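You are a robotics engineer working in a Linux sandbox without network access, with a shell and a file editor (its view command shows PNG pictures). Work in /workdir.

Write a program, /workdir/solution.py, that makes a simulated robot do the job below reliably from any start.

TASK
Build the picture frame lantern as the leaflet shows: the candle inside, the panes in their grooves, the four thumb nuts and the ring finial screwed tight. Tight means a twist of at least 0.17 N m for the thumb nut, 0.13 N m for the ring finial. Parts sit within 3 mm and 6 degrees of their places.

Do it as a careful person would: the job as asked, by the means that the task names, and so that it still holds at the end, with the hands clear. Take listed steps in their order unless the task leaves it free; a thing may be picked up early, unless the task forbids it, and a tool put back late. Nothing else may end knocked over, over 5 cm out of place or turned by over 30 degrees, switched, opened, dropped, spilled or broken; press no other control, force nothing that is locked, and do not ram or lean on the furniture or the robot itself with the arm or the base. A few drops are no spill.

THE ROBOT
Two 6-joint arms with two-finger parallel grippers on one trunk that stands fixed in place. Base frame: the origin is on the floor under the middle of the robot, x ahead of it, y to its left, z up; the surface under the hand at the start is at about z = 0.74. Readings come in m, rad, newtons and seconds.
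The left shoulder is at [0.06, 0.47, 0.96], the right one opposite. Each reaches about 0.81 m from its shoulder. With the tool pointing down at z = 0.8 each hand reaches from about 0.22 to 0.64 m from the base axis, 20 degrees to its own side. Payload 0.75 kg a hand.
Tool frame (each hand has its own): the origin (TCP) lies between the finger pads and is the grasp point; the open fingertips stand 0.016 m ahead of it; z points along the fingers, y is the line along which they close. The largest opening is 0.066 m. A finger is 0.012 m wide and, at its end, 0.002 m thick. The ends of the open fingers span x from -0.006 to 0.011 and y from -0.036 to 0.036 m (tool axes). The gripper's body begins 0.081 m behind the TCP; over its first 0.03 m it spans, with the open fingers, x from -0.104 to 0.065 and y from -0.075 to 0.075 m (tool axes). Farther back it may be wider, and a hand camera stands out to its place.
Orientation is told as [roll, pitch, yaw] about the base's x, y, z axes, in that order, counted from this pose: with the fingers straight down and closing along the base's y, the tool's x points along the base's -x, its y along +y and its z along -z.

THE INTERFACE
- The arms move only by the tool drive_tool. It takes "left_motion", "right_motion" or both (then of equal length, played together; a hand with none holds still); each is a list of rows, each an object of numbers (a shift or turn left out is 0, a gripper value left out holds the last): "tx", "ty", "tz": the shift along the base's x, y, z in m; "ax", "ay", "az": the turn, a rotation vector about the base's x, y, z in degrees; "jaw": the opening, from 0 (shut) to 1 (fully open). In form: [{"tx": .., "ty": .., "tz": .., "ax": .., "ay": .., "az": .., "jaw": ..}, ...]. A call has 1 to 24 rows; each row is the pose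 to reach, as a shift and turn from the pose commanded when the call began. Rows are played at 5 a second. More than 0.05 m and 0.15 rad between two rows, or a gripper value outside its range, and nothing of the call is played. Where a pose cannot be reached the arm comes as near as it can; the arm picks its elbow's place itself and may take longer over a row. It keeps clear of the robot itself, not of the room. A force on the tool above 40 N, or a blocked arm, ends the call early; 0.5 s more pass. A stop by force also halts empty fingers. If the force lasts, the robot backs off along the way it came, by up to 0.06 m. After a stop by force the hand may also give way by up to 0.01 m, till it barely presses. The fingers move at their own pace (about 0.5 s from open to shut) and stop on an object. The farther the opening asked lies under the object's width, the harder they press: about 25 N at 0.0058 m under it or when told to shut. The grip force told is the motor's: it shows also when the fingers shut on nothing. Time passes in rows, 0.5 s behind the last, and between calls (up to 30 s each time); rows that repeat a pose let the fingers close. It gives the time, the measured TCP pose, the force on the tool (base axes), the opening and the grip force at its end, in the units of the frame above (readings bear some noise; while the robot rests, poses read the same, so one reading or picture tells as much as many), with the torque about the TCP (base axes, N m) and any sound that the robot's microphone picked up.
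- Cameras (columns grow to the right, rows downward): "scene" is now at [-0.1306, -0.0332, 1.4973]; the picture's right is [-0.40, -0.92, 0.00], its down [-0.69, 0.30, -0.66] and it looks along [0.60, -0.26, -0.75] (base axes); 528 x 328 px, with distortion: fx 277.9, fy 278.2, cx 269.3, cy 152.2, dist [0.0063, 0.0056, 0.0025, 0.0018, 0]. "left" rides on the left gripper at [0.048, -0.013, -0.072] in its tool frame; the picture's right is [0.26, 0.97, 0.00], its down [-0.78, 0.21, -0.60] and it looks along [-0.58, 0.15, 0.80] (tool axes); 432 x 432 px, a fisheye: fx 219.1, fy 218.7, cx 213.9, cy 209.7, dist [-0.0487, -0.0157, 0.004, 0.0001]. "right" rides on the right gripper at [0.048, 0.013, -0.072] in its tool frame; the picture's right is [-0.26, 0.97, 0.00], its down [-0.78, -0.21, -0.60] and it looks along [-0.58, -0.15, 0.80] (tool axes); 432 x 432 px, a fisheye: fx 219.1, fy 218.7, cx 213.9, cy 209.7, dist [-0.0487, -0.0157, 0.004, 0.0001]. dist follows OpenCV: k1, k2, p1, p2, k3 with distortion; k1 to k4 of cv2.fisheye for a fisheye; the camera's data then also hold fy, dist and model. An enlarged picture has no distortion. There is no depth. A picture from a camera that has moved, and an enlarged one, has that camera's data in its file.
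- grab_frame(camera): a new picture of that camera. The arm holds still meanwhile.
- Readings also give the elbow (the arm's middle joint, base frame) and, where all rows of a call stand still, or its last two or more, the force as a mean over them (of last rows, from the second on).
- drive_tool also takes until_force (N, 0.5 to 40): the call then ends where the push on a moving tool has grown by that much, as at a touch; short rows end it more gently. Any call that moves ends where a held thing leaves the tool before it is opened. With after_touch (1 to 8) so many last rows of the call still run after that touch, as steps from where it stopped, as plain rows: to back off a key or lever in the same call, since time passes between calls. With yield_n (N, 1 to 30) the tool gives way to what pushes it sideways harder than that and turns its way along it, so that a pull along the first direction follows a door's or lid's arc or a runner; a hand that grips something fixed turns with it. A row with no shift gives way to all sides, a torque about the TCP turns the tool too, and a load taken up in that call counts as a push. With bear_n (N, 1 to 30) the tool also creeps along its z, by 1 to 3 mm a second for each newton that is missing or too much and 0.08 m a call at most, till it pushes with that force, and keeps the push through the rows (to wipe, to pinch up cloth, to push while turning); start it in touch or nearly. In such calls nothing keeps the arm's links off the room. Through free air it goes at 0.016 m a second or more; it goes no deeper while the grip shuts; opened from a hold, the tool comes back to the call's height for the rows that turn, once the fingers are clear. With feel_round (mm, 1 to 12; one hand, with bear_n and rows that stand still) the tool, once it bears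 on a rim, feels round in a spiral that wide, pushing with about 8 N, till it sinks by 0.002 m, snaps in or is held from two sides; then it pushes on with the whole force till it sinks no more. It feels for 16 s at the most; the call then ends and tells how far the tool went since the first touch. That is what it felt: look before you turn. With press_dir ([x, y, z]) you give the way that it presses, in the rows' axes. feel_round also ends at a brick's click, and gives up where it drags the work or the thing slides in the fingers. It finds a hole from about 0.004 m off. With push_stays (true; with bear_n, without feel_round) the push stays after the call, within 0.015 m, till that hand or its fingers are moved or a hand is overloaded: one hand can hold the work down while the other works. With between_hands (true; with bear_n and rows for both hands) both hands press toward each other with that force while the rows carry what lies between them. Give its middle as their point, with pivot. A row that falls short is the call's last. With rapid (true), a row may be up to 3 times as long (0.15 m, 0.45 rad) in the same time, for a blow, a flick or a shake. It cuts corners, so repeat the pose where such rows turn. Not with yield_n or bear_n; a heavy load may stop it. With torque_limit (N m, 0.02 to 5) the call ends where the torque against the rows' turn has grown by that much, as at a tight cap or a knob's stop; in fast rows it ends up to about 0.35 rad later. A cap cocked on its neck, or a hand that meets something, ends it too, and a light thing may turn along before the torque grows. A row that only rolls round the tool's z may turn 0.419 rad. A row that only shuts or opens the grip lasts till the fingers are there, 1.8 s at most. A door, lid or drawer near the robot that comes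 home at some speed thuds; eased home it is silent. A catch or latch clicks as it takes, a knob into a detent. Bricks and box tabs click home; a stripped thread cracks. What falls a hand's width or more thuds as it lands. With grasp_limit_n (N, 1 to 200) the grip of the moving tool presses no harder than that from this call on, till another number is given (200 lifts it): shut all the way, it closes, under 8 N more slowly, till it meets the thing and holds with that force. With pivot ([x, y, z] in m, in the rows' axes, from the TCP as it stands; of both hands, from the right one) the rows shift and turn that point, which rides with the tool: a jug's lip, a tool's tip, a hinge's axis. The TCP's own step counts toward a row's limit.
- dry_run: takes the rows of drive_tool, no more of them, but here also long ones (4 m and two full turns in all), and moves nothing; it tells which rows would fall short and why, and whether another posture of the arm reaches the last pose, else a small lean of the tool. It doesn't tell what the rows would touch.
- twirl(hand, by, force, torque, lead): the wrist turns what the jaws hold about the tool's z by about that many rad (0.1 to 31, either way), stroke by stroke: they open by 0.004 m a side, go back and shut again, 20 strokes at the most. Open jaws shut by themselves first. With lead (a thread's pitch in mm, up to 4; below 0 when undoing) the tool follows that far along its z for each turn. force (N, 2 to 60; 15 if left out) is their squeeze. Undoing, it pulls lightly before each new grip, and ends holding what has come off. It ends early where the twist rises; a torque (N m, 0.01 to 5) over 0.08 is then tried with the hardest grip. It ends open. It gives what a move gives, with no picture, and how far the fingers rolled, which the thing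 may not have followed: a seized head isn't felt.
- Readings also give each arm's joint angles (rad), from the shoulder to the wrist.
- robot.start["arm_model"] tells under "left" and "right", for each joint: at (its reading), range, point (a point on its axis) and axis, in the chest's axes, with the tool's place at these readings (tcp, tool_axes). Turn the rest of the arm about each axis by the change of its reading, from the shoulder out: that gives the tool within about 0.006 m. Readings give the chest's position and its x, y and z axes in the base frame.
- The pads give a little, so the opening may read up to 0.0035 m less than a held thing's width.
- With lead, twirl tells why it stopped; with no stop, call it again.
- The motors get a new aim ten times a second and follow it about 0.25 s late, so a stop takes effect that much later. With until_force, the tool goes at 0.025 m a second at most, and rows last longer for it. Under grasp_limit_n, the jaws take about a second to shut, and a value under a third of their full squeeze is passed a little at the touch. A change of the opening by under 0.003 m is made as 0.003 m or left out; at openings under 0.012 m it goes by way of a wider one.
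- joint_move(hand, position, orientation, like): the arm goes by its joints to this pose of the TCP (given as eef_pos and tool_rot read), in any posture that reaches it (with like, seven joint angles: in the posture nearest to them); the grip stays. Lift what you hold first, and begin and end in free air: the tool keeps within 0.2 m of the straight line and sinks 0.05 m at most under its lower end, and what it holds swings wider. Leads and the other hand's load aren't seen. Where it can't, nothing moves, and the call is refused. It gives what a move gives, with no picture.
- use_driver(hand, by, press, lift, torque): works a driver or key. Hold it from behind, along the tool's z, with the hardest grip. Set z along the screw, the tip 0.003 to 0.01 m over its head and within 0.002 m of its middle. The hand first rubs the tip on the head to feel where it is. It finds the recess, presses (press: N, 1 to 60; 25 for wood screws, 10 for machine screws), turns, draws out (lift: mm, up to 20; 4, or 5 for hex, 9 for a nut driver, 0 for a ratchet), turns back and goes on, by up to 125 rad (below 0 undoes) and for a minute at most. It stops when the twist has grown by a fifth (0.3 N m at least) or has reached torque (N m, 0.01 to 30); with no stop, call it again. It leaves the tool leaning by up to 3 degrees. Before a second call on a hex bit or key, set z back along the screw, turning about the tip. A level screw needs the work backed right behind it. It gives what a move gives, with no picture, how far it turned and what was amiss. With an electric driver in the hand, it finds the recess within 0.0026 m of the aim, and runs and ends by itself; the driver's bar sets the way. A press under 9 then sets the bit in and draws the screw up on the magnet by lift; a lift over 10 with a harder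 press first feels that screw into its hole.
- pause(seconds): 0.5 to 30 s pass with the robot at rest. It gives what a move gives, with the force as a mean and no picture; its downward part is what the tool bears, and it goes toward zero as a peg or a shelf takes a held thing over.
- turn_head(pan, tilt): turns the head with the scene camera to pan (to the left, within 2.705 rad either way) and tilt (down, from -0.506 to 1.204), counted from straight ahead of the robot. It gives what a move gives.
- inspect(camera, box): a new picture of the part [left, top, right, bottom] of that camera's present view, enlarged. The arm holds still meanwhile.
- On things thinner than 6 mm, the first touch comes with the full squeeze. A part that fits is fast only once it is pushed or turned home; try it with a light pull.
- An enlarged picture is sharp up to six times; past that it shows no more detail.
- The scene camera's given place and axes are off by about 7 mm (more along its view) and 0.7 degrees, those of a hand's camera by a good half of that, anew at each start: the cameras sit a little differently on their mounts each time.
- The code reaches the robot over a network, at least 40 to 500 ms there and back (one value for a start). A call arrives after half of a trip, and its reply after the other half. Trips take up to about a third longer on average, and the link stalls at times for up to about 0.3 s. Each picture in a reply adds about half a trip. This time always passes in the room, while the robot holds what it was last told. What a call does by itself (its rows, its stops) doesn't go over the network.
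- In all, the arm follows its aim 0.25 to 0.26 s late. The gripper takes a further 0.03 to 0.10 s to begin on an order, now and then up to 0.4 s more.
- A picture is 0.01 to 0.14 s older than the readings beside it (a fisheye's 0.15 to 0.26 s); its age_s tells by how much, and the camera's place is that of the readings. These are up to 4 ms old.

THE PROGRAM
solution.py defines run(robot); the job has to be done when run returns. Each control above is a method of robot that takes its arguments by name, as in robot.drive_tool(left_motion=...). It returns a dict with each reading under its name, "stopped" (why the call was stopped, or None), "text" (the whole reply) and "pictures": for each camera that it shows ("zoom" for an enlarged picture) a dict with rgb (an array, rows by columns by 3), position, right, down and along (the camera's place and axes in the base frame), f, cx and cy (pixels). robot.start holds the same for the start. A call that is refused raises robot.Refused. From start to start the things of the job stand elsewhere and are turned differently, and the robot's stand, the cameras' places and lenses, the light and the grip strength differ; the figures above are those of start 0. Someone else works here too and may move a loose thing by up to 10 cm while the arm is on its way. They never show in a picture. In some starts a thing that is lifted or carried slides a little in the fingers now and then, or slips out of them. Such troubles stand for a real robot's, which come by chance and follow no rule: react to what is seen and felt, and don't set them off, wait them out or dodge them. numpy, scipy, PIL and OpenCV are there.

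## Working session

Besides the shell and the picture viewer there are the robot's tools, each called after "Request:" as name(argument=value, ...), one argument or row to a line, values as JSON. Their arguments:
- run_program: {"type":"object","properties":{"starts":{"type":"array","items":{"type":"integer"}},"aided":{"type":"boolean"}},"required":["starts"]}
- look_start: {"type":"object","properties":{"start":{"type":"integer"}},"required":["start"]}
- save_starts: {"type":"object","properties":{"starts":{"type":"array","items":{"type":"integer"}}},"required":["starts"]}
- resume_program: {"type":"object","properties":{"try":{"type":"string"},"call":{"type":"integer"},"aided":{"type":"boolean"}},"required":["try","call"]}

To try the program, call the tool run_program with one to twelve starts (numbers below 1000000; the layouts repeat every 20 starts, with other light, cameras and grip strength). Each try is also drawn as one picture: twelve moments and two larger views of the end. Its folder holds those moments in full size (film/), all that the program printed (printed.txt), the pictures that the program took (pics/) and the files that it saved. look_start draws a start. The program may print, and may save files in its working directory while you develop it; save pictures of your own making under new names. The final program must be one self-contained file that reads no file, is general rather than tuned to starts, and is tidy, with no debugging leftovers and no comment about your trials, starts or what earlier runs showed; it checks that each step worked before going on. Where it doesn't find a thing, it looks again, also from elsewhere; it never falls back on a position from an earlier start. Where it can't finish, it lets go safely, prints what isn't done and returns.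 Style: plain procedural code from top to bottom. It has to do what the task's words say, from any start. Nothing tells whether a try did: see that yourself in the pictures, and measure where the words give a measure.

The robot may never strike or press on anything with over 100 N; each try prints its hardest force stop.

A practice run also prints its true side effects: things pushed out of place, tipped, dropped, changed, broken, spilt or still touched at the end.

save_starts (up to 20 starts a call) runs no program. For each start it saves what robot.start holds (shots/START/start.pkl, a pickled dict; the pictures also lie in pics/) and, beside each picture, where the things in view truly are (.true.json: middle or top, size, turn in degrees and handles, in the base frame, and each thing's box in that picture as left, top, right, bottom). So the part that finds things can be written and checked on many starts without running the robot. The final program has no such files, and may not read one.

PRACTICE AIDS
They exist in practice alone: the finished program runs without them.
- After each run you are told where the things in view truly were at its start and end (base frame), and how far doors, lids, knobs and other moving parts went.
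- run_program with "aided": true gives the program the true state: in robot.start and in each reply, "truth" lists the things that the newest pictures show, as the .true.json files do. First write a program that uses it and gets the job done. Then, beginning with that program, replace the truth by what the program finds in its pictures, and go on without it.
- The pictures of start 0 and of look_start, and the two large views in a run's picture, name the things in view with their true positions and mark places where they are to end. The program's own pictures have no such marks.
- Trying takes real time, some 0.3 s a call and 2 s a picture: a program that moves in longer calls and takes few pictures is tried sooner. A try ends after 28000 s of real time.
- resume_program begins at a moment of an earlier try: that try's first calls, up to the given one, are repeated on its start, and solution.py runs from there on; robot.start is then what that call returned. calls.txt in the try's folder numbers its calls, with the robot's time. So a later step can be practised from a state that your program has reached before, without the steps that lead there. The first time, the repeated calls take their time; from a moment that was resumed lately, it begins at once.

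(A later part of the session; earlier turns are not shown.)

View /tmp/m.png

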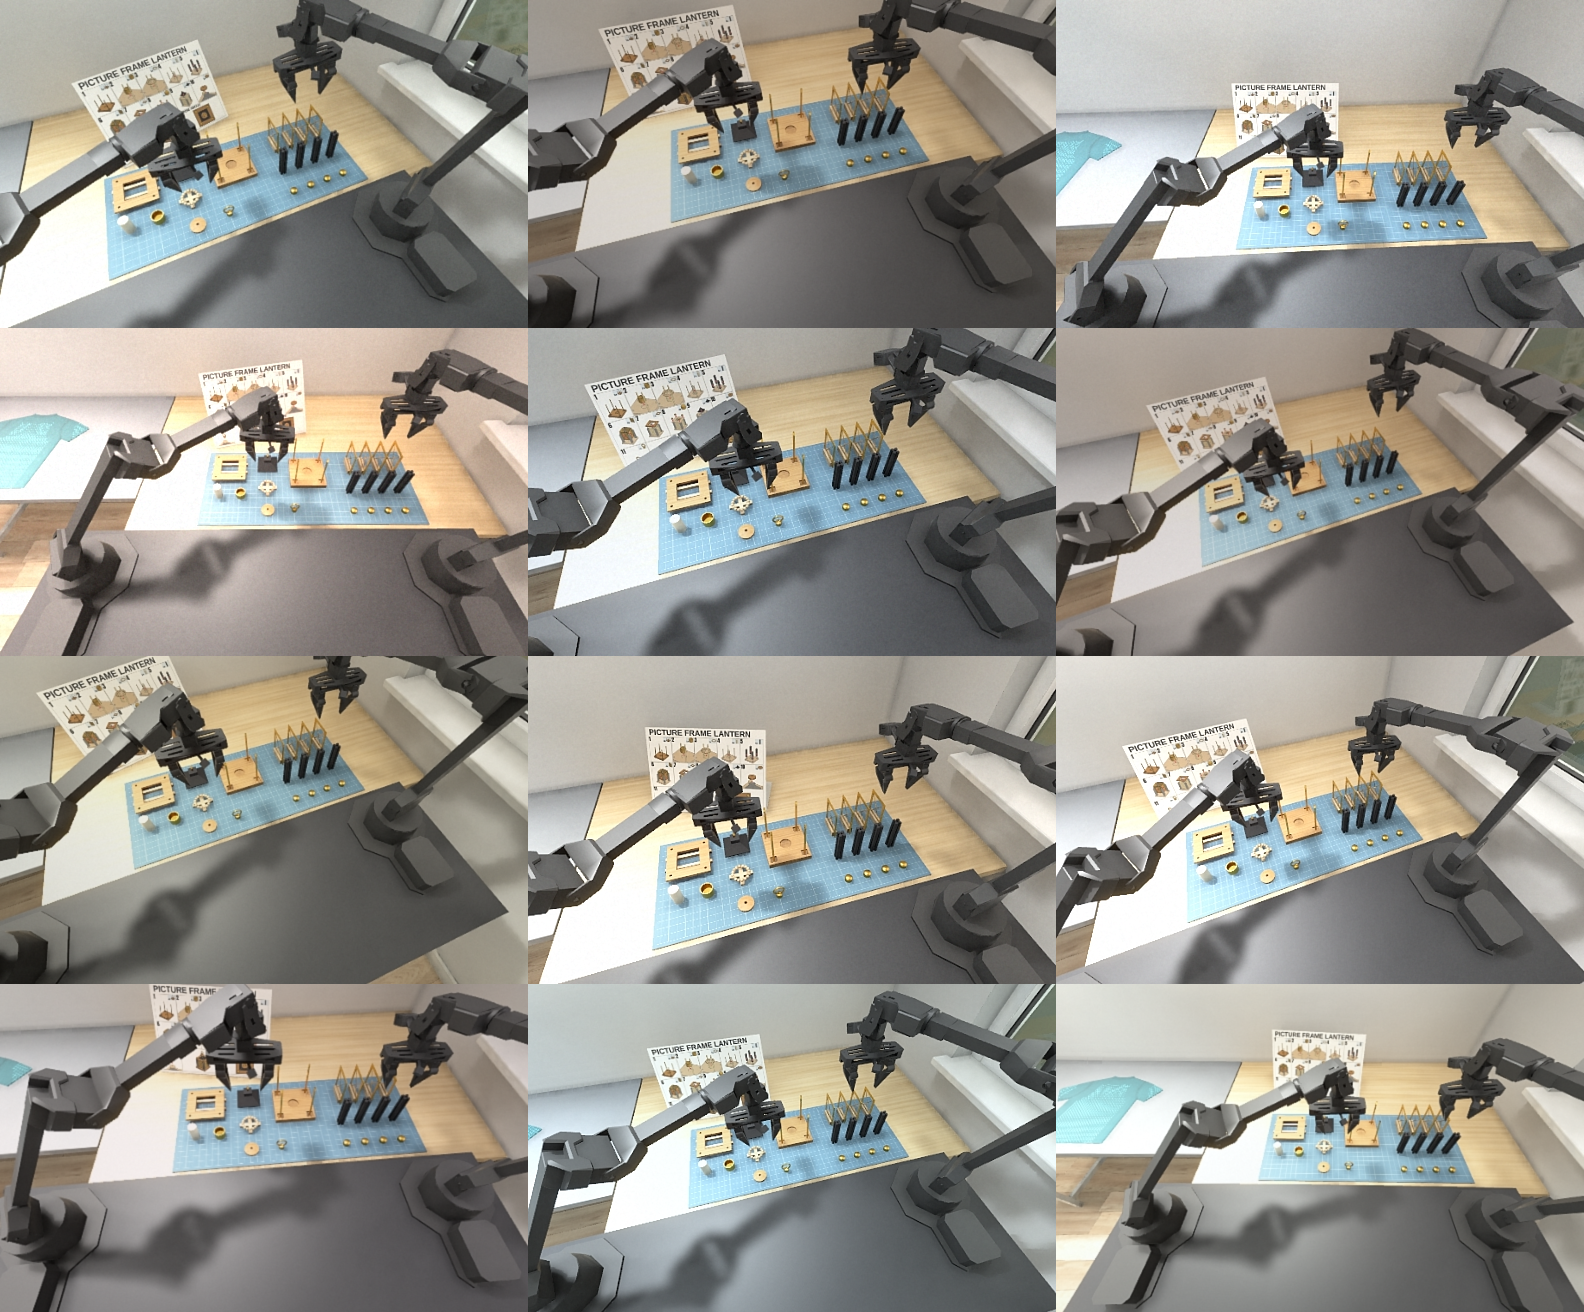

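```bash
cd /workdir; grep -v START /tmp/all.txt | sort | uniq -c; mkdir -p dev; cat > solution.py <<'EOF'
import numpy as np
def run(robot):
    s = robot.start
    n=10
    lp=np.array(s['left_eef_pos']); rp=np.array(s['right_eef_pos'])
    dl=np.array([0.30,0.40,1.05])-lp; dr=np.array([0.35,-0.62,1.08])-rp
    n=12
    r=robot.drive_tool(left_motion=[dict(tx=dl[0]*(i+1)/n,ty=dl[1]*(i+1)/n,tz=dl[2]*(i+1)/n) for i in range(n)],
       right_motion=[dict(tx=dr[0]*(i+1)/n,ty=dr[1]*(i+1)/n,tz=dr[2]*(i+1)/n) for i in range(n)])
    print(r['text']); print(r.keys(), r['pictures'].keys())
    r=robot.turn_head(pan=0.0,tilt=0.85)
    print(r['text']); print(r['pictures'].keys())
    cam=r['pictures']['scene'] if 'scene' in r['pictures'] else robot.grab_frame(camera='scene')['pictures']['scene']
    def proj(p):
        d=np.array(p)-cam['position']; z=d@cam['along']
        return cam['cx']+cam['f']*(d@cam['right'])/z, cam['cy']+cam['f']*(d@cam['down'])/z
    def insp(p,w,h=None):
        u,v=proj(p); h=h or w*328/528
        r=robot.inspect(camera='scene',box=[int(u-w/2),int(v-h/2),int(u+w/2),int(v+h/2)])
        z=r['pictures']['zoom']
        print(r['text'],{k:(v if k!='rgb' else v.shape) for k,v in z.items()})
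    insp([0.68,0.03,0.85],140)
    for dy in (0.09,-0.05):
        for dz in (0.9,0.8):
            insp([0.68,dy,dz],70)
    insp([0.42,-0.15,0.78],88)
    insp([0.43,-0.39,0.8],110)
    insp([0.45,0.09,0.77],88)
    insp([0.32,0.05,0.76],100)
    insp([0.3,-0.38,0.76],88)
    insp([0.4,-0.15,0.76],300)
EOF
```

```text
     20     beaded ring [0.383, 0.008, 0.761] [0.059, 0.059, 0.01] -90.0 0 {'foot_top_z': [0.756, 0.766]}
     20     candle cup [0.353, 0.108, 0.759] [0.036, 0.036, 0.026] -90.0 0 {'foot_top_z': [0.746, 0.772]}
     20     framed pane [0.488, -0.316, 0.8] [0.087, 0.003, 0.108] 0.0 1 {'foot_top_z': [0.746, 0.854]}
     20     framed pane [0.488, -0.371, 0.8] [0.087, 0.003, 0.108] 0.0 1 {'foot_top_z': [0.746, 0.854]}
     20     framed pane [0.488, -0.426, 0.8] [0.087, 0.003, 0.108] 0.0 1 {'foot_top_z': [0.746, 0.854]}
     20     framed pane [0.488, -0.481, 0.8] [0.087, 0.003, 0.108] 0.0 1 {'foot_top_z': [0.746, 0.854]}
     20     grooved post [0.368, -0.297, 0.804] [0.02, 0.02, 0.116] -90.0 0 {'foot_top_z': [0.746, 0.862]}
     20     grooved post [0.368, -0.357, 0.804] [0.02, 0.02, 0.116] -90.0 0 {'foot_top_z': [0.746, 0.862]}
     20     grooved post [0.368, -0.417, 0.804] [0.02, 0.02, 0.116] -90.0 0 {'foot_top_z': [0.746, 0.862]}
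     20     grooved post [0.368, -0.477, 0.804] [0.02, 0.02, 0.116] -90.0 0 {'foot_top_z': [0.746, 0.862]}
     20     lantern crown plate [0.478, 0.158, 0.762] [0.128, 0.128, 0.008] -90.0 0 {'foot_top_z': [0.758, 0.766]}
     20     lantern roof [0.498, 0.008, 0.781] [0.08, 0.08, 0.07] -90.0 0 {'foot_top_z': [0.746, 0.816]}
     20     round hood [0.288, 0.008, 0.752] [0.046, 0.046, 0.012] -90.0 0 {'foot_top_z': [0.746, 0.758]}
     20     thumb nut [0.283, -0.297, 0.754] [0.022, 0.022, 0.017] -90.0 0 {'foot_top_z': [0.746, 0.763]}
     20     thumb nut [0.283, -0.357, 0.754] [0.022, 0.022, 0.017] -90.0 0 {'foot_top_z': [0.746, 0.763]}
     20     unlit candle [0.353, 0.188, 0.776] [0.028, 0.028, 0.06] -90.0 0 {'foot_top_z': [0.746, 0.806]}
```

Request:
run_program(
  starts=[0],
  aided=true,
)

```text
start 0: the program ran to its end; ended at 7 s after 14 calls; force stops 0; side effects: none; picture: runs/003_start0/film.png
truly, at the start (base frame, m): candle cup middle [0.353, 0.108, 0.759], turned -90.0 degrees; beaded ring middle [0.383, 0.008, 0.761], turned -90.0 degrees; unlit candle middle [0.353, 0.188, 0.776], turned -90.0 degrees; grooved post middle [0.368, -0.297, 0.804], turned -90.0 degrees; framed pane middle [0.488, -0.316, 0.8], turned 0.0 degrees; grooved post middle [0.368, -0.357, 0.804], turned -90.0 degrees; framed pane middle [0.488, -0.371, 0.8], turned 0.0 degrees; grooved post middle [0.368, -0.417, 0.804], turned -90.0 degrees; framed pane middle [0.488, -0.426, 0.8], turned 0.0 degrees; grooved post middle [0.368, -0.477, 0.804], turned -90.0 degrees; framed pane middle [0.488, -0.481, 0.8], turned 0.0 degrees; lantern crown plate middle [0.478, 0.158, 0.762], turned -90.0 degrees; lantern roof middle [0.498, 0.008, 0.781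], turned -90.0 degrees; round hood middle [0.288, 0.008, 0.752], turned -90.0 degrees; thumb nut middle [0.283, -0.297, 0.754], turned -90.0 degrees; thumb nut middle [0.283, -0.357, 0.754], turned -90.0 degrees
truly, at the end (base frame, m): candle cup middle [0.353, 0.108, 0.759], turned -90.0 degrees; beaded ring middle [0.383, 0.008, 0.761], turned -90.0 degrees; unlit candle middle [0.353, 0.188, 0.776], turned -90.0 degrees; grooved post middle [0.368, -0.297, 0.804], turned -90.0 degrees; framed pane middle [0.488, -0.316, 0.8], turned 0.0 degrees; grooved post middle [0.368, -0.357, 0.804], turned -90.0 degrees; framed pane middle [0.488, -0.371, 0.8], turned 0.0 degrees; grooved post middle [0.368, -0.417, 0.804], turned -90.0 degrees; framed pane middle [0.488, -0.426, 0.8], turned 0.0 degrees; grooved post middle [0.368, -0.477, 0.804], turned -90.0 degrees; framed pane middle [0.488, -0.481, 0.8], turned 0.0 degrees; lantern crown plate middle [0.478, 0.158, 0.762], turned -90.0 degrees; lantern roof middle [0.498, 0.008, 0.781], turned -90.0 degrees; round hood middle [0.288, 0.008, 0.752], turned -90.0 degrees; thumb nut middle [0.283, -0.297, 0.754], turned -90.0 degrees; thumb nut middle [0.283, -0.357, 0.754], turned -90.0 degrees
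own {'position': array([-1.2350e-01,  1.0000e-04,  1.4976e+00]), 'right': array([ 0.0012, -1.    ,  0.    ]), 'down': array([-0.752 , -0.0009, -0.6591]), 'along': array([ 0.6591,  0.0008, -0.752 ]), 'f': 2070.5, 'cx': 162.2, 'cy': 612.9, 'age_s': 0.021, 'rgb': (328, 528, 3)}
7.53 times; it has an f, cx and cy of its own {'position': array([-1.2350e-01,  1.0000e-04,  1.4976e+00]), 'right': array([ 0.0012, -1.    ,  0.    ]), 'down': array([-0.752 , -0.0009, -0.6591]), 'along': array([ 0.6591,  0.0008, -0.752 ]), 'f': 2093.5, 'cx': 168.5, 'cy': 455.8, 'age_s': 0.027, 'rgb': (328, 528, 3)}
5.98 times; it has an f, cx and cy of its own {'position': array([-1.2350e-01,  1.0000e-04,  1.4976e+00]), 'right': array([ 0.0012, -1.    ,  0.    ]), 'down': array([-0.752 , -0.0009, -0.6591]), 'along': array([ 0.6591,  0.0008, -0.752 ]), 'f': 1663.0, 'cx': -8.9, 'cy': 49.0, 'age_s': 0.023, 'rgb': (328, 528, 3)}
4.76 times; it has an f, cx and cy of its own {'position': array([-1.2350e-01,  1.0000e-04,  1.4976e+00]), 'right': array([ 0.0012, -1.    ,  0.    ]), 'down': array([-0.752 , -0.0009, -0.6591]), 'along': array([ 0.6591,  0.0008, -0.752 ]), 'f': 1323.3, 'cx': -312.6, 'cy': 101.6, 'age_s': 0.028, 'rgb': (328, 528, 3)}
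5.97 times; it has an f, cx and cy of its own {'position': array([-1.2350e-01,  1.0000e-04,  1.4976e+00]), 'right': array([ 0.0012, -1.    ,  0.    ]), 'down': array([-0.752 , -0.0009, -0.6591]), 'along': array([ 0.6591,  0.0008, -0.752 ]), 'f': 1660.4, 'cx': 427.3, 'cy': 78.9, 'age_s': 0.034, 'rgb': (328, 528, 3)}
5.28 times; it has an f, cx and cy of its own {'position': array([-1.2350e-01,  1.0000e-04,  1.4976e+00]), 'right': array([ 0.0012, -1.    ,  0.    ]), 'down': array([-0.752 , -0.0009, -0.6591]), 'along': array([ 0.6591,  0.0008, -0.752 ]), 'f': 1466.2, 'cx': 350.1, 'cy': -97.9, 'age_s': 0.03, 'rgb': (328, 528, 3)}
5.97 times; it has an f, cx and cy of its own {'position': array([-1.2350e-01,  1.0000e-04,  1.4976e+00]), 'right': array([ 0.0012, -1.    ,  0.    ]), 'down': array([-0.752 , -0.0009, -0.6591]), 'along': array([ 0.6591,  0.0008, -0.752 ]), 'f': 1660.4, 'cx': -488.4, 'cy': -163.2, 'age_s': 0.026, 'rgb': (328, 528, 3)}
1.77 times; it has an f, cx and cy of its own {'position': array([-1.2350e-01,  1.0000e-04,  1.4976e+00]), 'right': array([ 0.0012, -1.    ,  0.    ]), 'down': array([-0.752 , -0.0009, -0.6591]), 'along': array([ 0.6591,  0.0008, -0.752 ]), 'f': 491.3, 'cx': 184.6, 'cy': 115.7, 'age_s': 0.032, 'rgb': (328, 528, 3)}
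```

```bash
cd /workdir; ls runs/003_start0 runs/003_start0/pics; head -c 3500 runs/003_start0/printed.txt; cat runs/003_start0/calls.txt | head -20
```

```text
runs/003_start0:
calls.txt
film
film.png
pics
printed.txt
solution.py

runs/003_start0/pics:
000_left.json
000_left.png
000_right.json
000_right.png
000_scene.json
000_scene.png
003_scene.json
003_scene.png
004_zoom.json
004_zoom.png
005_zoom.json
005_zoom.png
006_zoom.json
006_zoom.png
007_zoom.json
007_zoom.png
008_zoom.json
008_zoom.png
009_zoom.json
009_zoom.png
010_zoom.json
010_zoom.png
011_zoom.json
011_zoom.png
012_zoom.json
012_zoom.png
013_zoom.json
013_zoom.png
014_zoom.json
014_zoom.png
time_s: 3.0
left_eef_pos: [0.3035, 0.3969, 1.0599]
left_tool_rot: [0.002, 0.012, -0.004]
left_ft_force: [3.1, -1.0, 2.2]
left_moment: [-0.06, -0.01, 0.07]
left_grip_width: 0.0659
left_finger_force: 0.1
left_joint angles: [0.29, -0.339, 0.0, 1.918, 0.002, 1.574, 0.286]
left_elbow: [0.018, 0.482, 1.263]
right_eef_pos: [0.348, -0.6173, 1.0779]
right_tool_rot: [0.016, 0.019, 0.001]
right_ft_force: [-2.6, 1.3, -1.3]
right_moment: [0.03, -0.05, -0.07]
right_grip_width: 0.0659
right_finger_force: 0.0
right_joint angles: [-0.475, -0.101, 0.0, 1.628, 0.005, 1.639, -0.476]
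right_elbow: [0.0861, -0.4831, 1.2639]
left joints allow a turn about the tool's z of: [3.316, -2.793]
right joints allow a turn about the tool's z of: [3.491, -2.443]
chest position: [-0.0, -0.0, 0.9599]
chest axes: [[1.0, 0.0, 0.0], [0.0, 1.0, 0.0], [0.0, 0.0, 1.0]]
head pan, tilt: [-0.41, 0.855]
dict_keys(['stopped', 'text', 'time_s', 'left_eef_pos', 'left_tool_rot', 'left_ft_force', 'left_moment', 'left_grip_width', 'left_finger_force', 'left_joint angles', 'left_elbow', 'right_eef_pos', 'right_tool_rot', 'right_ft_force', 'right_moment', 'right_grip_width', 'right_finger_force', 'right_joint angles', 'right_elbow', "left joints allow a turn about the tool's z of", "right joints allow a turn about the tool's z of", 'chest position', 'chest axes', 'head pan, tilt', 'truth', 'pictures']) dict_keys([])
time_s: 4.4
left_eef_pos: [0.3031, 0.3973, 1.06]
left_tool_rot: [0.002, 0.012, -0.005]
left_ft_force: [2.9, -1.4, 1.2]
left_moment: [-0.03, -0.08, 0.05]
left_grip_width: 0.0659
left_finger_force: 0.0
left_joint angles: [0.29, -0.339, 0.0, 1.92, 0.002, 1.574, 0.283]
left_elbow: [0.018, 0.482, 1.263]
right_eef_pos: [0.3481, -0.6176, 1.0782]
right_tool_rot: [0.016, 0.019, 0.003]
right_ft_force: [-1.9, 1.9, -1.3]
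right_moment: [-0.03, -0.07, 0.0]
right_grip_width: 0.0659
right_finger_force: 0.0
right_joint angles: [-0.476, -0.101, 0.0, 1.627, 0.003, 1.641, -0.478]
right_elbow: [0.0861, -0.4831, 1.2639]
chest position: [-0.0, -0.0, 0.9599]
chest axes: [[1.0, 0.0, 0.0], [0.0, 1.0, 0.0], [0.0, 0.0, 1.0]]
head pan, tilt: [0.002, 0.852]
dict_keys([])
3.77 times; it has an f, cx and cy of its own {'position': array([-1.2350e-01,  1.0000e-04,  1.4976e+00]), 'right': array([ 0.0012, -1.    ,  0.    ]), 'down': array([-0.752 , -0.0009, -0.6591]), 'along': array([ 0.6591,  0.0008, -0.752 ]), 'f': 1046.6, 'cx': 295.6, 'cy': 347.9, 'age_s': 0.037, 'rgb': (328, 528, 3)}
7.44 times; it has an f, cx and cy of its own {'position': array([-1.2350e-01,  1.0000e-04,  1.4976e+00]), 'right': array([ 0.0012, -1.    ,  0.    ]), 'down': array([-0.752 , -0.0009, -0.6591]), 'along': array([ 0.6591,  0.0008, -0.752 ]), 'f': 2066.5, 'cx': 452.8, 'cy': 612.3, 'age_s': 0.042, 'rgb': (328, 528, 3)}
7.52 times; it has an f, cx and cy of its own {'position': array([-1.2350e-01,  1.0000e-04,  1.4976e+00]), 'right': array([ 0.0012, -1.    ,  0.    ]), 'down': array([-0.752 , -0.0009, -0.6591]), 'along': array([ 0.6591,  0.0008, -0.752 ]), 'f': 2090.9, 'cx': 447.3, 'cy': 455.7, 'age_s': 0.048, 'rgb': (328, 528, 3)}
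7.45 times; it has an f, cx and cy of its own {'position': array([-1.2350e-01,  1.0000e-04,  1.4976e+00]), 'right': array([ 0.0012, -1.    ,  0.    ]), 'down': array([-0.752 , -0.0009, -0.6591]), 'along': array([ 0.6591,  0.0008, -0.752 ]), 'f': 2070.5, 'cx': 162.2, 'cy': 612.9, 'age_s': 0.021, 'rgb': (328, 528, 3)}
7.53 times; it has an f, cx and cy of its own {'position': array([-1.2350e-01,  1.0000e-04,1 3.0 s drive_tool
2 4.4 s turn_head
3 4.6 s grab_frame
4 4.8 s inspect
5 5.1 s inspect
6 5.3 s inspect
7 5.5 s inspect
8 5.8 s inspect
9 6.0 s inspect
10 6.2 s inspect
11 6.5 s inspect
12 6.7 s inspect
13 7.0 s inspect
14 7.2 s inspect
```

```bash
cd /workdir; cat > dev/mont.py <<'EOF'
import sys
from PIL import Image
def mont(files,out,cols=2,scale=1.0):
    ims=[Image.open(f).convert('RGB') for f in files]
    ims=[i.resize((int(i.width*scale),int(i.height*scale)),Image.LANCZOS) for i in ims]
    w=max(i.width for i in ims);h=max(i.height for i in ims)
    rows=(len(ims)+cols-1)//cols
    W=Image.new('RGB',(w*cols,h*rows))
    for k,i in enumerate(ims): W.paste(i,((k%cols)*w,(k//cols)*h))
    W.save(out)
if __name__=='__main__':
    mont(sys.argv[4:],sys.argv[1],int(sys.argv[2]),float(sys.argv[3]))
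EOF
P=runs/003_start0/pics; python3 dev/mont.py /tmp/a.png 2 1.5 $P/005_zoom.png $P/007_zoom.png $P/006_zoom.png $P/008_zoom.png;  python3 dev/mont.py /tmp/b.png 2 1.5 $P/009_zoom.png $P/010_zoom.png $P/011_zoom.png $P/012_zoom.png $P/013_zoom.png $P/014_zoom.png
```

```text
(no output)
```

View /tmp/a.png

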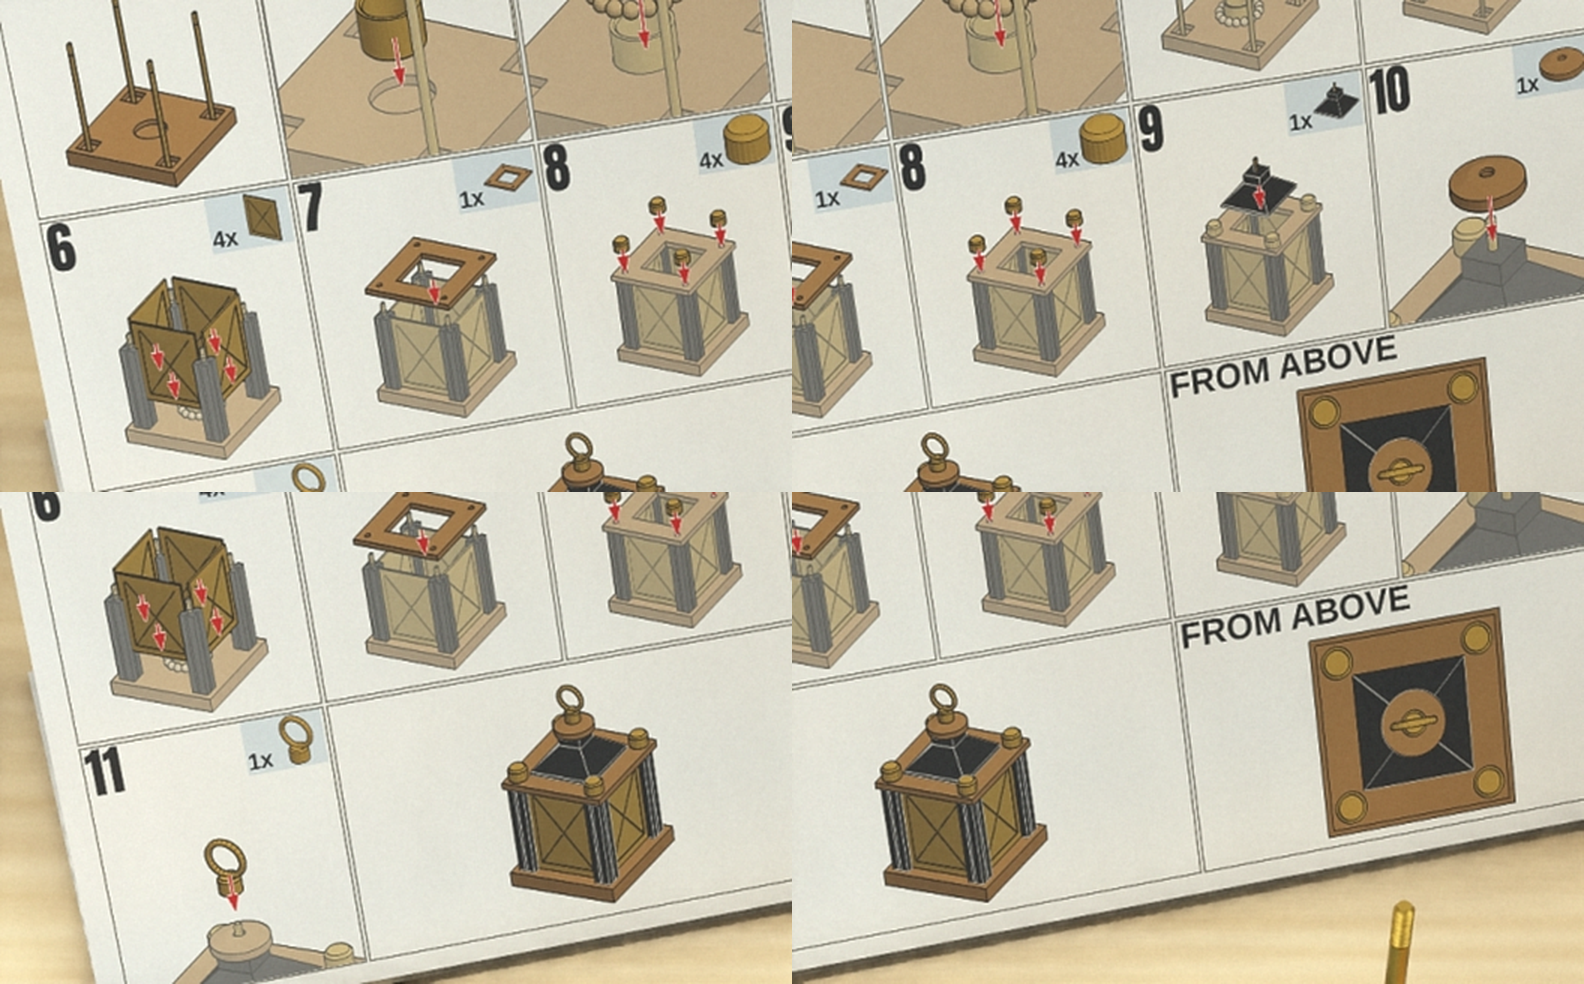

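View /tmp/b.png

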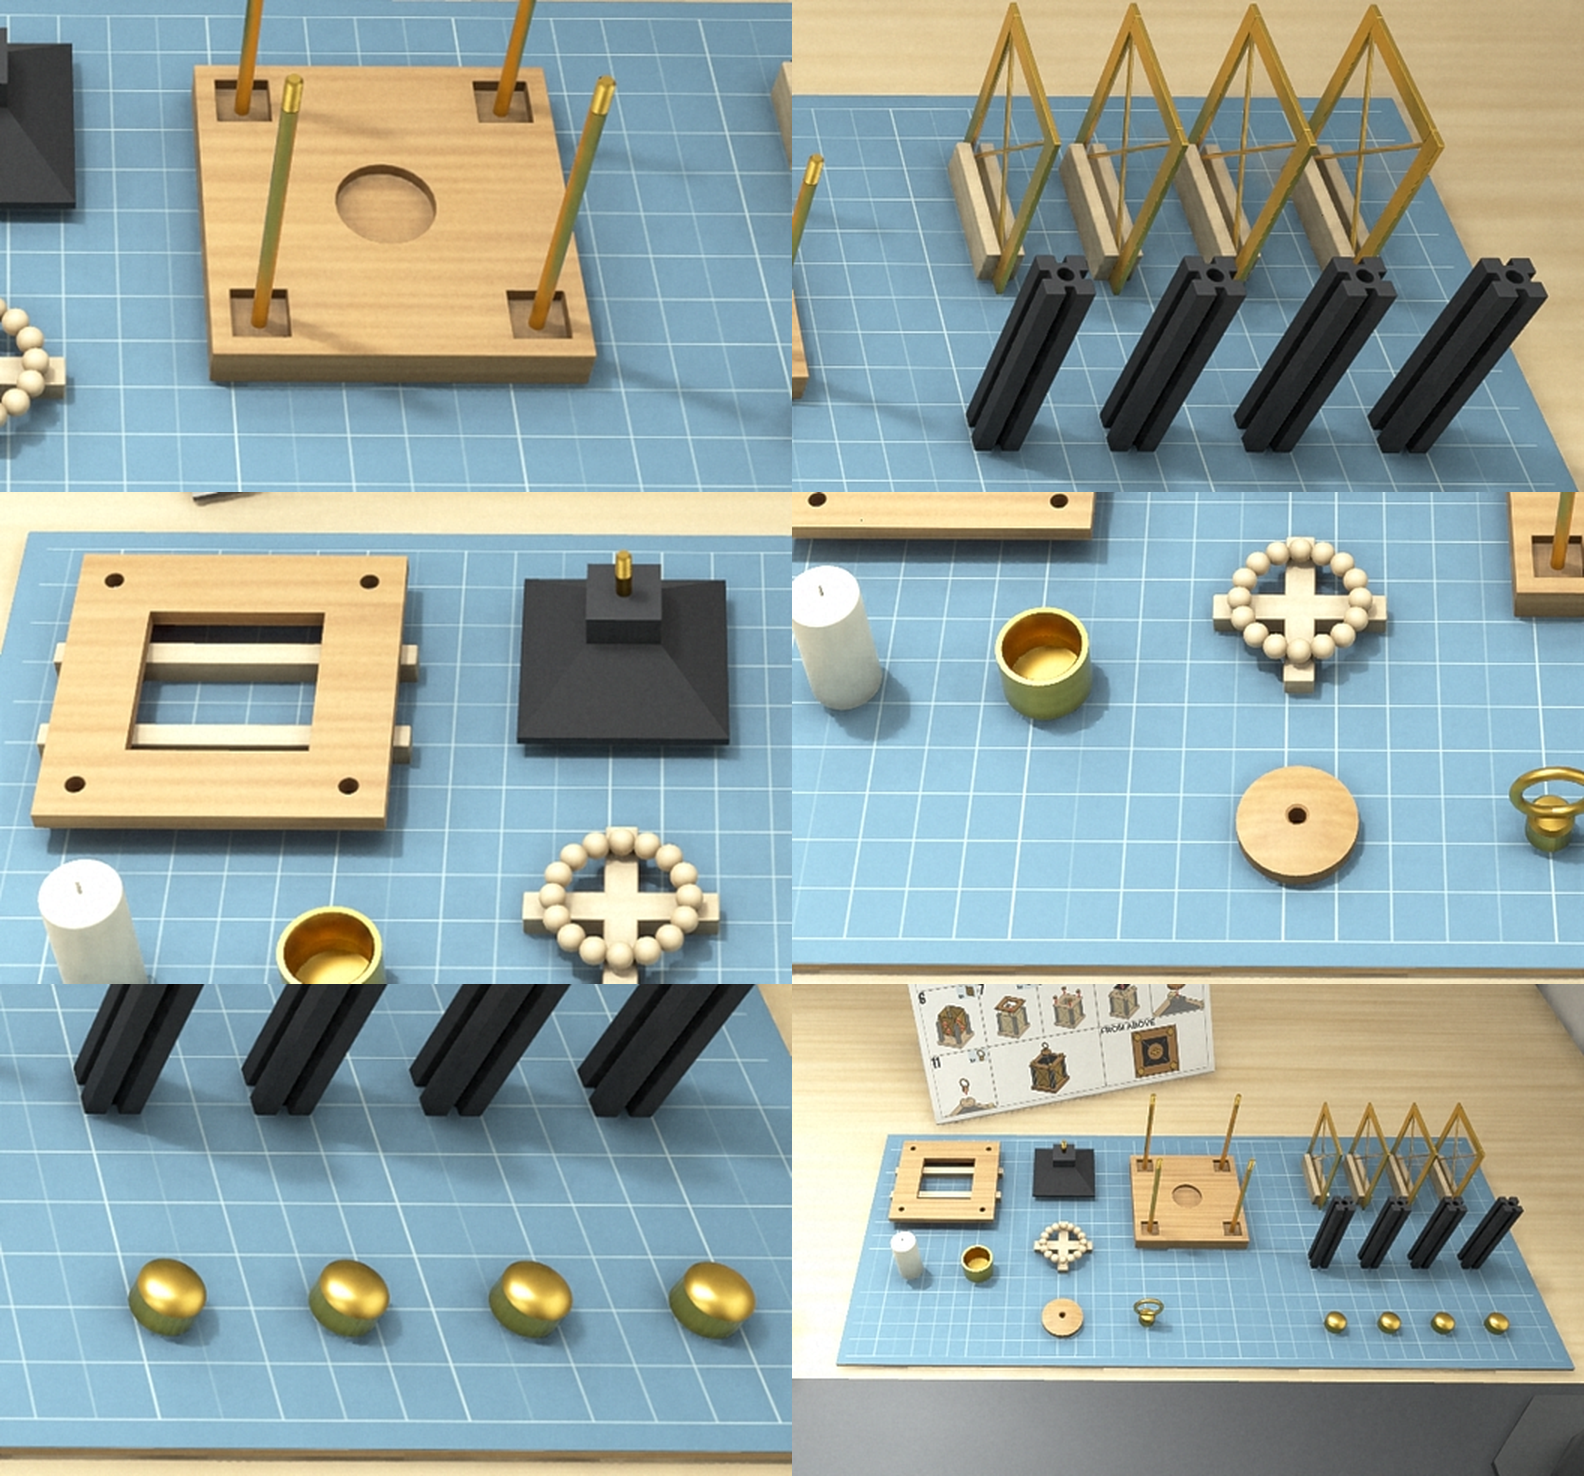

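```bash
cd /workdir; P=runs/003_start0/pics; python3 dev/mont.py /tmp/a.png 1 2.5 $P/004_zoom.png
```

```text
(no output)
```

View /tmp/a.png

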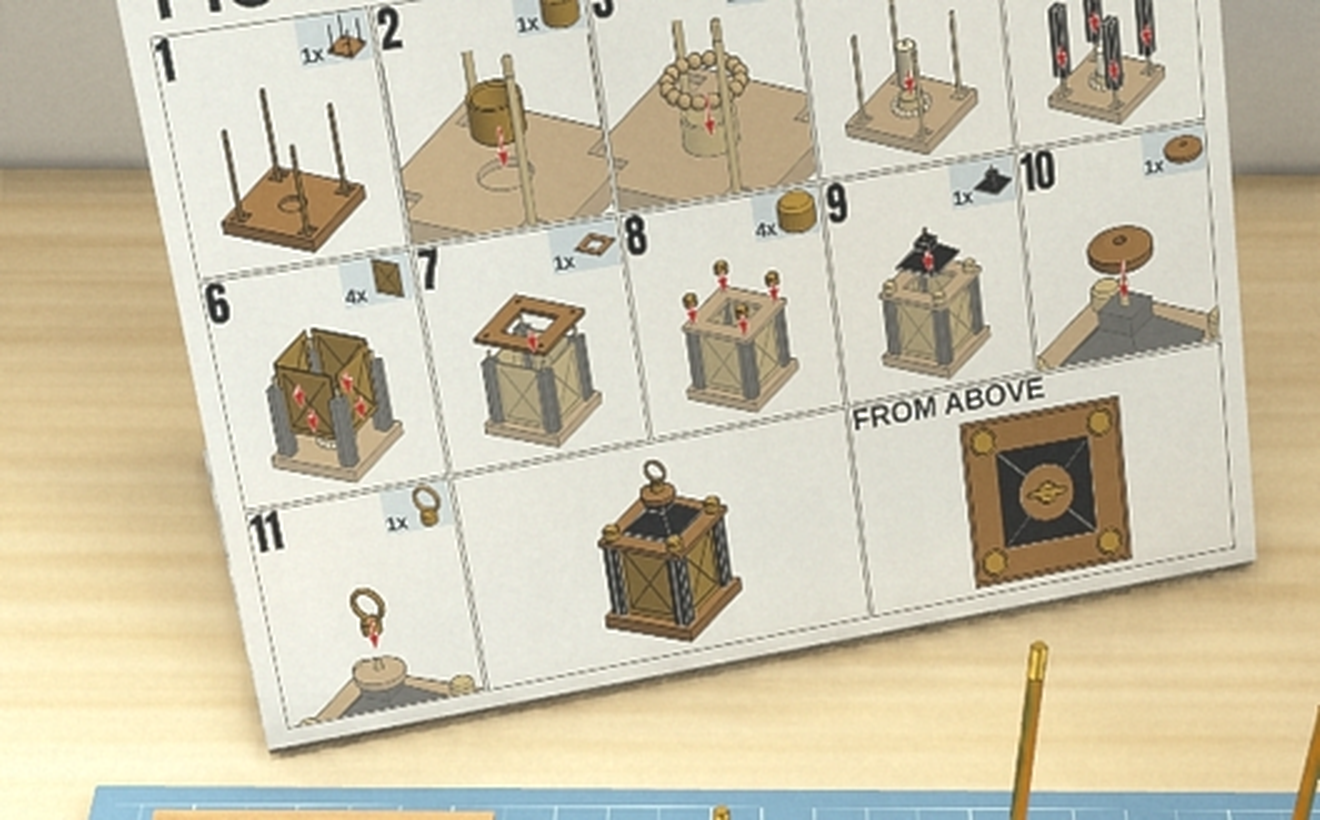

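View /workdir/runs/003_start0/film.png

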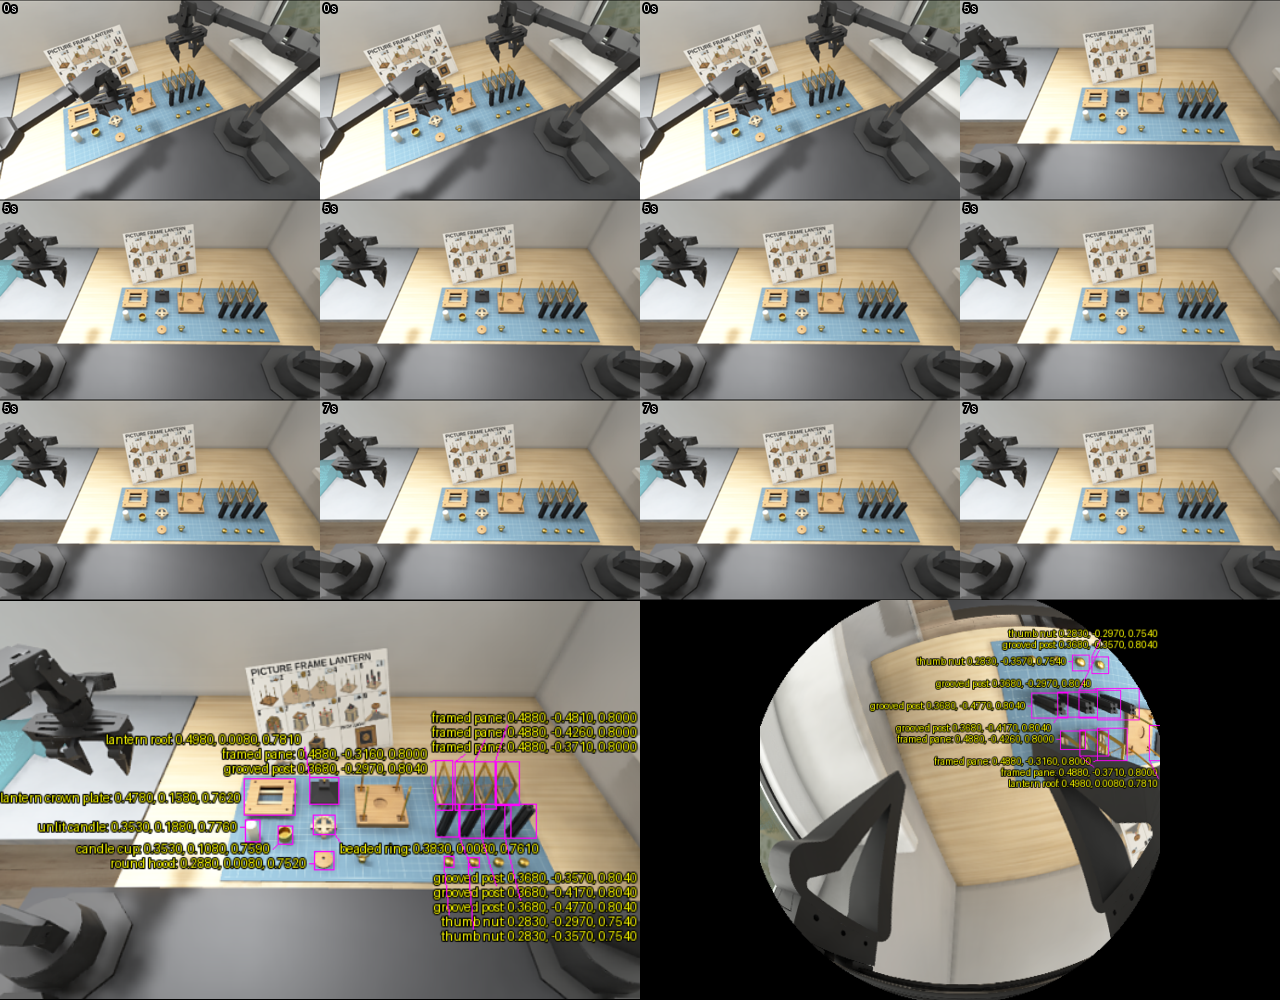

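```bash
cd /workdir; cat > dev/base0.py <<'EOF'
import numpy as np, pickle, time, os
from scipy.spatial.transform import Rotation as Rot
R0=np.diag([-1.,1.,-1.])
LOG=[]
def toolR(rpy): return Rot.from_euler('xyz',rpy).as_matrix()@R0
def pose(r,h): return np.array(r[h+'_eef_pos']),toolR(r[h+'_tool_rot'])
class S: pass
def init(robot):
    S.robot=robot; S.r=robot.start
    S.cmd={h:pose(S.r,h) for h in('left','right')}
def move(h,p,R=None,jaw=None,step=0.03,hold=0,**kw):
    p0,Rc=S.cmd[h]; R=Rc if R is None else R
    d=np.array(p)-p0; rv=Rot.from_matrix(R@Rc.T).as_rotvec()
    n=max(1,int(np.ceil(max(np.linalg.norm(d)/step,np.linalg.norm(rv)/0.14))))
    k=0
    while k<n:
        m=min(24-hold,n-k); rows=[]
        for i in list(range(1,m+1))+[m]*hold:
            t=d*i/n; a=np.degrees(rv*i/n)
            row=dict(tx=t[0],ty=t[1],tz=t[2],ax=a[0],ay=a[1],az=a[2])
            if jaw is not None: row['jaw']=jaw
            rows.append({a:float(b) for a,b in row.items()})
        S.r=S.robot.drive_tool(**{h+'_motion':rows},**kw); k+=m
        if S.r['stopped']: print('STOP',S.r['stopped']); break
    S.cmd[h]=(np.array(p,float),R)
    return S.r
def rpy(r=0,p=0,y=0): return toolR(np.radians([r,p,y]))
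def keep(r,tag):
    d={k:v for k,v in r.items()}; d['tag']=tag; d['state']={k:v for k,v in S.r.items() if k not in('pictures','truth')}; d['cmd']=dict(S.cmd); LOG.append(d); return r
def grab(c,tag=''): return keep(S.robot.grab_frame(camera=c),tag)
def project(cam,P):
    d=np.atleast_2d(P)-cam['position']; x,y,z=d@cam['right'],d@cam['down'],d@cam['along']
    if cam.get('model')=='fisheye':
        r=np.hypot(x,y); th=np.arctan2(r,z); k=cam['dist']; td=th*(1+k[0]*th**2+k[1]*th**4+k[2]*th**6+k[3]*th**8)
        return np.c_[cam['cx']+cam['f']*td*x/r,cam['cy']+cam['fy']*td*y/r]
    return np.c_[cam['cx']+cam['f']*x/z,cam['cy']+cam['f']*y/z]
def zoom(c,cam,P,w,tag=''):
    u,v=project(cam,P)[0]; hgt=w if c!='scene' else w*328/528
    try: return keep(S.robot.inspect(camera=c,box=[float(u-w/2),float(v-hgt/2),float(u+w/2),float(v+hgt/2)]),tag)
    except S.robot.Refused as e: print('refused',e)
def save(name='log.pkl'): pickle.dump(LOG,open(name,'wb'))
EOF
cat dev/base0.py > solution.py; cat >> solution.py <<'EOF'
def run(robot):
    init(robot); print(os.getcwd(), os.listdir('.'))
    move('left',[0.30,0.40,1.05],rpy())
    robot.turn_head(pan=-0.15,tilt=0.95)
    def at(h,p,R,targets):
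        move(h,p,R,hold=2)
        cam=grab(h,'raw')['pictures'][h]
        print(h,p,S.r[h+'_eef_pos'],S.r[h+'_tool_rot'],S.r[h+'_ft_force'])
        for t,P,w in targets:
            r=zoom(h,cam,P,w,t)
            if r: print(t,r['text'],[(x['name'],x['centre'],x['size'],x['yaw']) for x in r['truth']['things']] if isinstance(r['truth'],dict) else [(x['name'],x['centre'],x['size'],x['yaw']) for x in r['truth']][:6])
    at('right',[0.37,-0.30,0.92],rpy(),[('post',[0.368,-0.297,0.862],100),('wide',[0.40,-0.3,0.746],250)])
    at('right',[0.47,-0.37,0.92],rpy(),[('pane',[0.488,-0.371,0.82],200)])
    at('right',[0.47,-0.37,0.92],rpy(y=90),[('pane',[0.488,-0.316,0.8],200)])
    at('right',[0.43,-0.14,0.94],rpy(y=90),[('base',[0.43,-0.14,0.76],200)])
    at('right',[0.43,-0.14,0.94],rpy(y=0),[('base',[0.43,-0.14,0.76],200),('rod',[0.38,-0.19,0.88],100)])
    at('right',[0.283,-0.14,0.94],rpy(y=0),[('base',[0.43,-0.14,0.76],200)])
    at('right',[0.283,-0.10,0.83],rpy(y=0),[('finial',[0.29,-0.085,0.76],120)])
    at('right',[0.283,-0.33,0.80],rpy(y=0),[('nut',[0.283,-0.297,0.755],100)])
    move('right',[0.283,-0.33,0.95]); move('right',[0.35,-0.6,1.05])
    at('left',[0.478,0.158,0.86],rpy(),[('crown',[0.478,0.158,0.76],230)])
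    at('left',[0.478,0.158,0.86],rpy(y=-90),[('crown',[0.478,0.158,0.76],230)])
    at('left',[0.498,0.008,0.88],rpy(y=-60),[('roof',[0.498,0.008,0.78],200)])
    at('left',[0.383,0.008,0.84],rpy(y=-60),[('ring',[0.383,0.008,0.76],160)])
    at('left',[0.353,0.108,0.84],rpy(y=0),[('cup',[0.353,0.108,0.76],120),('candle',[0.353,0.188,0.78],140)])
    at('left',[0.288,0.008,0.82],rpy(y=0),[('hood',[0.288,0.008,0.755],160)])
    save()
EOF
```

```text
(no output)
```

Request:
run_program(
  starts=[0],
  aided=true,
)

```text
start 0: the program ran to its end; ended at 53 s after 49 calls; force stops 0; side effects: none; picture: runs/004_start0/film.png
truly, at the start (base frame, m): candle cup middle [0.353, 0.108, 0.759], turned -90.0 degrees; beaded ring middle [0.383, 0.008, 0.761], turned -90.0 degrees; unlit candle middle [0.353, 0.188, 0.776], turned -90.0 degrees; grooved post middle [0.368, -0.297, 0.804], turned -90.0 degrees; framed pane middle [0.488, -0.316, 0.8], turned 0.0 degrees; grooved post middle [0.368, -0.357, 0.804], turned -90.0 degrees; framed pane middle [0.488, -0.371, 0.8], turned 0.0 degrees; grooved post middle [0.368, -0.417, 0.804], turned -90.0 degrees; framed pane middle [0.488, -0.426, 0.8], turned 0.0 degrees; grooved post middle [0.368, -0.477, 0.804], turned -90.0 degrees; framed pane middle [0.488, -0.481, 0.8], turned 0.0 degrees; lantern crown plate middle [0.478, 0.158, 0.762], turned -90.0 degrees; lantern roof middle [0.498, 0.008, 0.781], turned -90.0 degrees; round hood middle [0.288, 0.008, 0.752], turned -90.0 degrees; thumb nut middle [0.283, -0.297, 0.754], turned -90.0 degrees; thumb nut middle [0.283, -0.357, 0.754], turned -90.0 degrees
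truly, at the end (base frame, m): candle cup middle [0.353, 0.108, 0.759], turned -90.0 degrees; beaded ring middle [0.383, 0.008, 0.761], turned -90.0 degrees; unlit candle middle [0.353, 0.188, 0.776], turned -90.0 degrees; grooved post middle [0.368, -0.297, 0.804], turned -90.0 degrees; framed pane middle [0.488, -0.316, 0.8], turned 0.0 degrees; grooved post middle [0.368, -0.357, 0.804], turned -90.0 degrees; framed pane middle [0.488, -0.371, 0.8], turned 0.0 degrees; grooved post middle [0.368, -0.417, 0.804], turned -90.0 degrees; framed pane middle [0.488, -0.426, 0.8], turned 0.0 degrees; grooved post middle [0.368, -0.477, 0.804], turned -90.0 degrees; framed pane middle [0.488, -0.481, 0.8], turned 0.0 degrees; lantern crown plate middle [0.478, 0.158, 0.762], turned -90.0 degrees; lantern roof middle [0.498, 0.008, 0.781], turned -90.0 degrees; round hood middle [0.288, 0.008, 0.752], turned -90.0 degrees; thumb nut middle [0.283, -0.297, 0.754], turned -90.0 degrees; thumb nut middle [0.283, -0.357, 0.754], turned -90.0 degrees
 -90.0), ('beaded ring', [0.383, 0.008, 0.761], [0.059, 0.059, 0.01], -90.0), ('unlit candle', [0.353, 0.188, 0.776], [0.028, 0.028, 0.06], -90.0), ('grooved post', [0.368, -0.297, 0.804], [0.02, 0.02, 0.116], -90.0), ('framed pane', [0.488, -0.316, 0.8], [0.087, 0.003, 0.108], 0.0), ('grooved post', [0.368, -0.357, 0.804], [0.02, 0.02, 0.116], -90.0)]
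left [0.383, 0.008, 0.84] [0.3696, 0.0722, 0.8205] [-0.044, 0.04, -1.244] [0.4, 0.0, -1.7]
ring 2.27 times; it has an f, cx and cy of its own [('candle cup', [0.353, 0.108, 0.759], [0.036, 0.036, 0.026], -90.0), ('beaded ring', [0.383, 0.008, 0.761], [0.059, 0.059, 0.01], -90.0), ('unlit candle', [0.353, 0.188, 0.776], [0.028, 0.028, 0.06], -90.0), ('grooved post', [0.368, -0.297, 0.804], [0.02, 0.02, 0.116], -90.0), ('framed pane', [0.488, -0.316, 0.8], [0.087, 0.003, 0.108], 0.0), ('grooved post', [0.368, -0.357, 0.804], [0.02, 0.02, 0.116], -90.0)]
left [0.353, 0.108, 0.84] [0.3418, 0.1629, 0.8324] [-0.007, 0.015, -0.201] [2.3, -3.1, 0.0]
cup 2.55 times; it has an f, cx and cy of its own [('candle cup', [0.353, 0.108, 0.759], [0.036, 0.036, 0.026], -90.0), ('beaded ring', [0.383, 0.008, 0.761], [0.059, 0.059, 0.01], -90.0), ('unlit candle', [0.353, 0.188, 0.776], [0.028, 0.028, 0.06], -90.0), ('grooved post', [0.368, -0.297, 0.804], [0.02, 0.02, 0.116], -90.0), ('framed pane', [0.488, -0.316, 0.8], [0.087, 0.003, 0.108], 0.0), ('grooved post', [0.368, -0.357, 0.804], [0.02, 0.02, 0.116], -90.0)]
candle 2.53 times; it has an f, cx and cy of its own [('candle cup', [0.353, 0.108, 0.759], [0.036, 0.036, 0.026], -90.0), ('beaded ring', [0.383, 0.008, 0.761], [0.059, 0.059, 0.01], -90.0), ('unlit candle', [0.353, 0.188, 0.776], [0.028, 0.028, 0.06], -90.0), ('grooved post', [0.368, -0.297, 0.804], [0.02, 0.02, 0.116], -90.0), ('framed pane', [0.488, -0.316, 0.8], [0.087, 0.003, 0.108], 0.0), ('grooved post', [0.368, -0.357, 0.804], [0.02, 0.02, 0.116], -90.0)]
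left [0.288, 0.008, 0.82] [0.2775, 0.0702, 0.8175] [-0.007, 0.005, -0.194] [-1.6, 3.6, -0.5]
hood 1.54 times; it has an f, cx and cy of its own [('candle cup', [0.353, 0.108, 0.759], [0.036, 0.036, 0.026], -90.0), ('beaded ring', [0.383, 0.008, 0.761], [0.059, 0.059, 0.01], -90.0), ('unlit candle', [0.353, 0.188, 0.776], [0.028, 0.028, 0.06], -90.0), ('grooved post', [0.368, -0.297, 0.804], [0.02, 0.02, 0.116], -90.0), ('framed pane', [0.488, -0.316, 0.8], [0.087, 0.003, 0.108], 0.0), ('grooved post', [0.368, -0.357, 0.804], [0.02, 0.02, 0.116], -90.0)]
```

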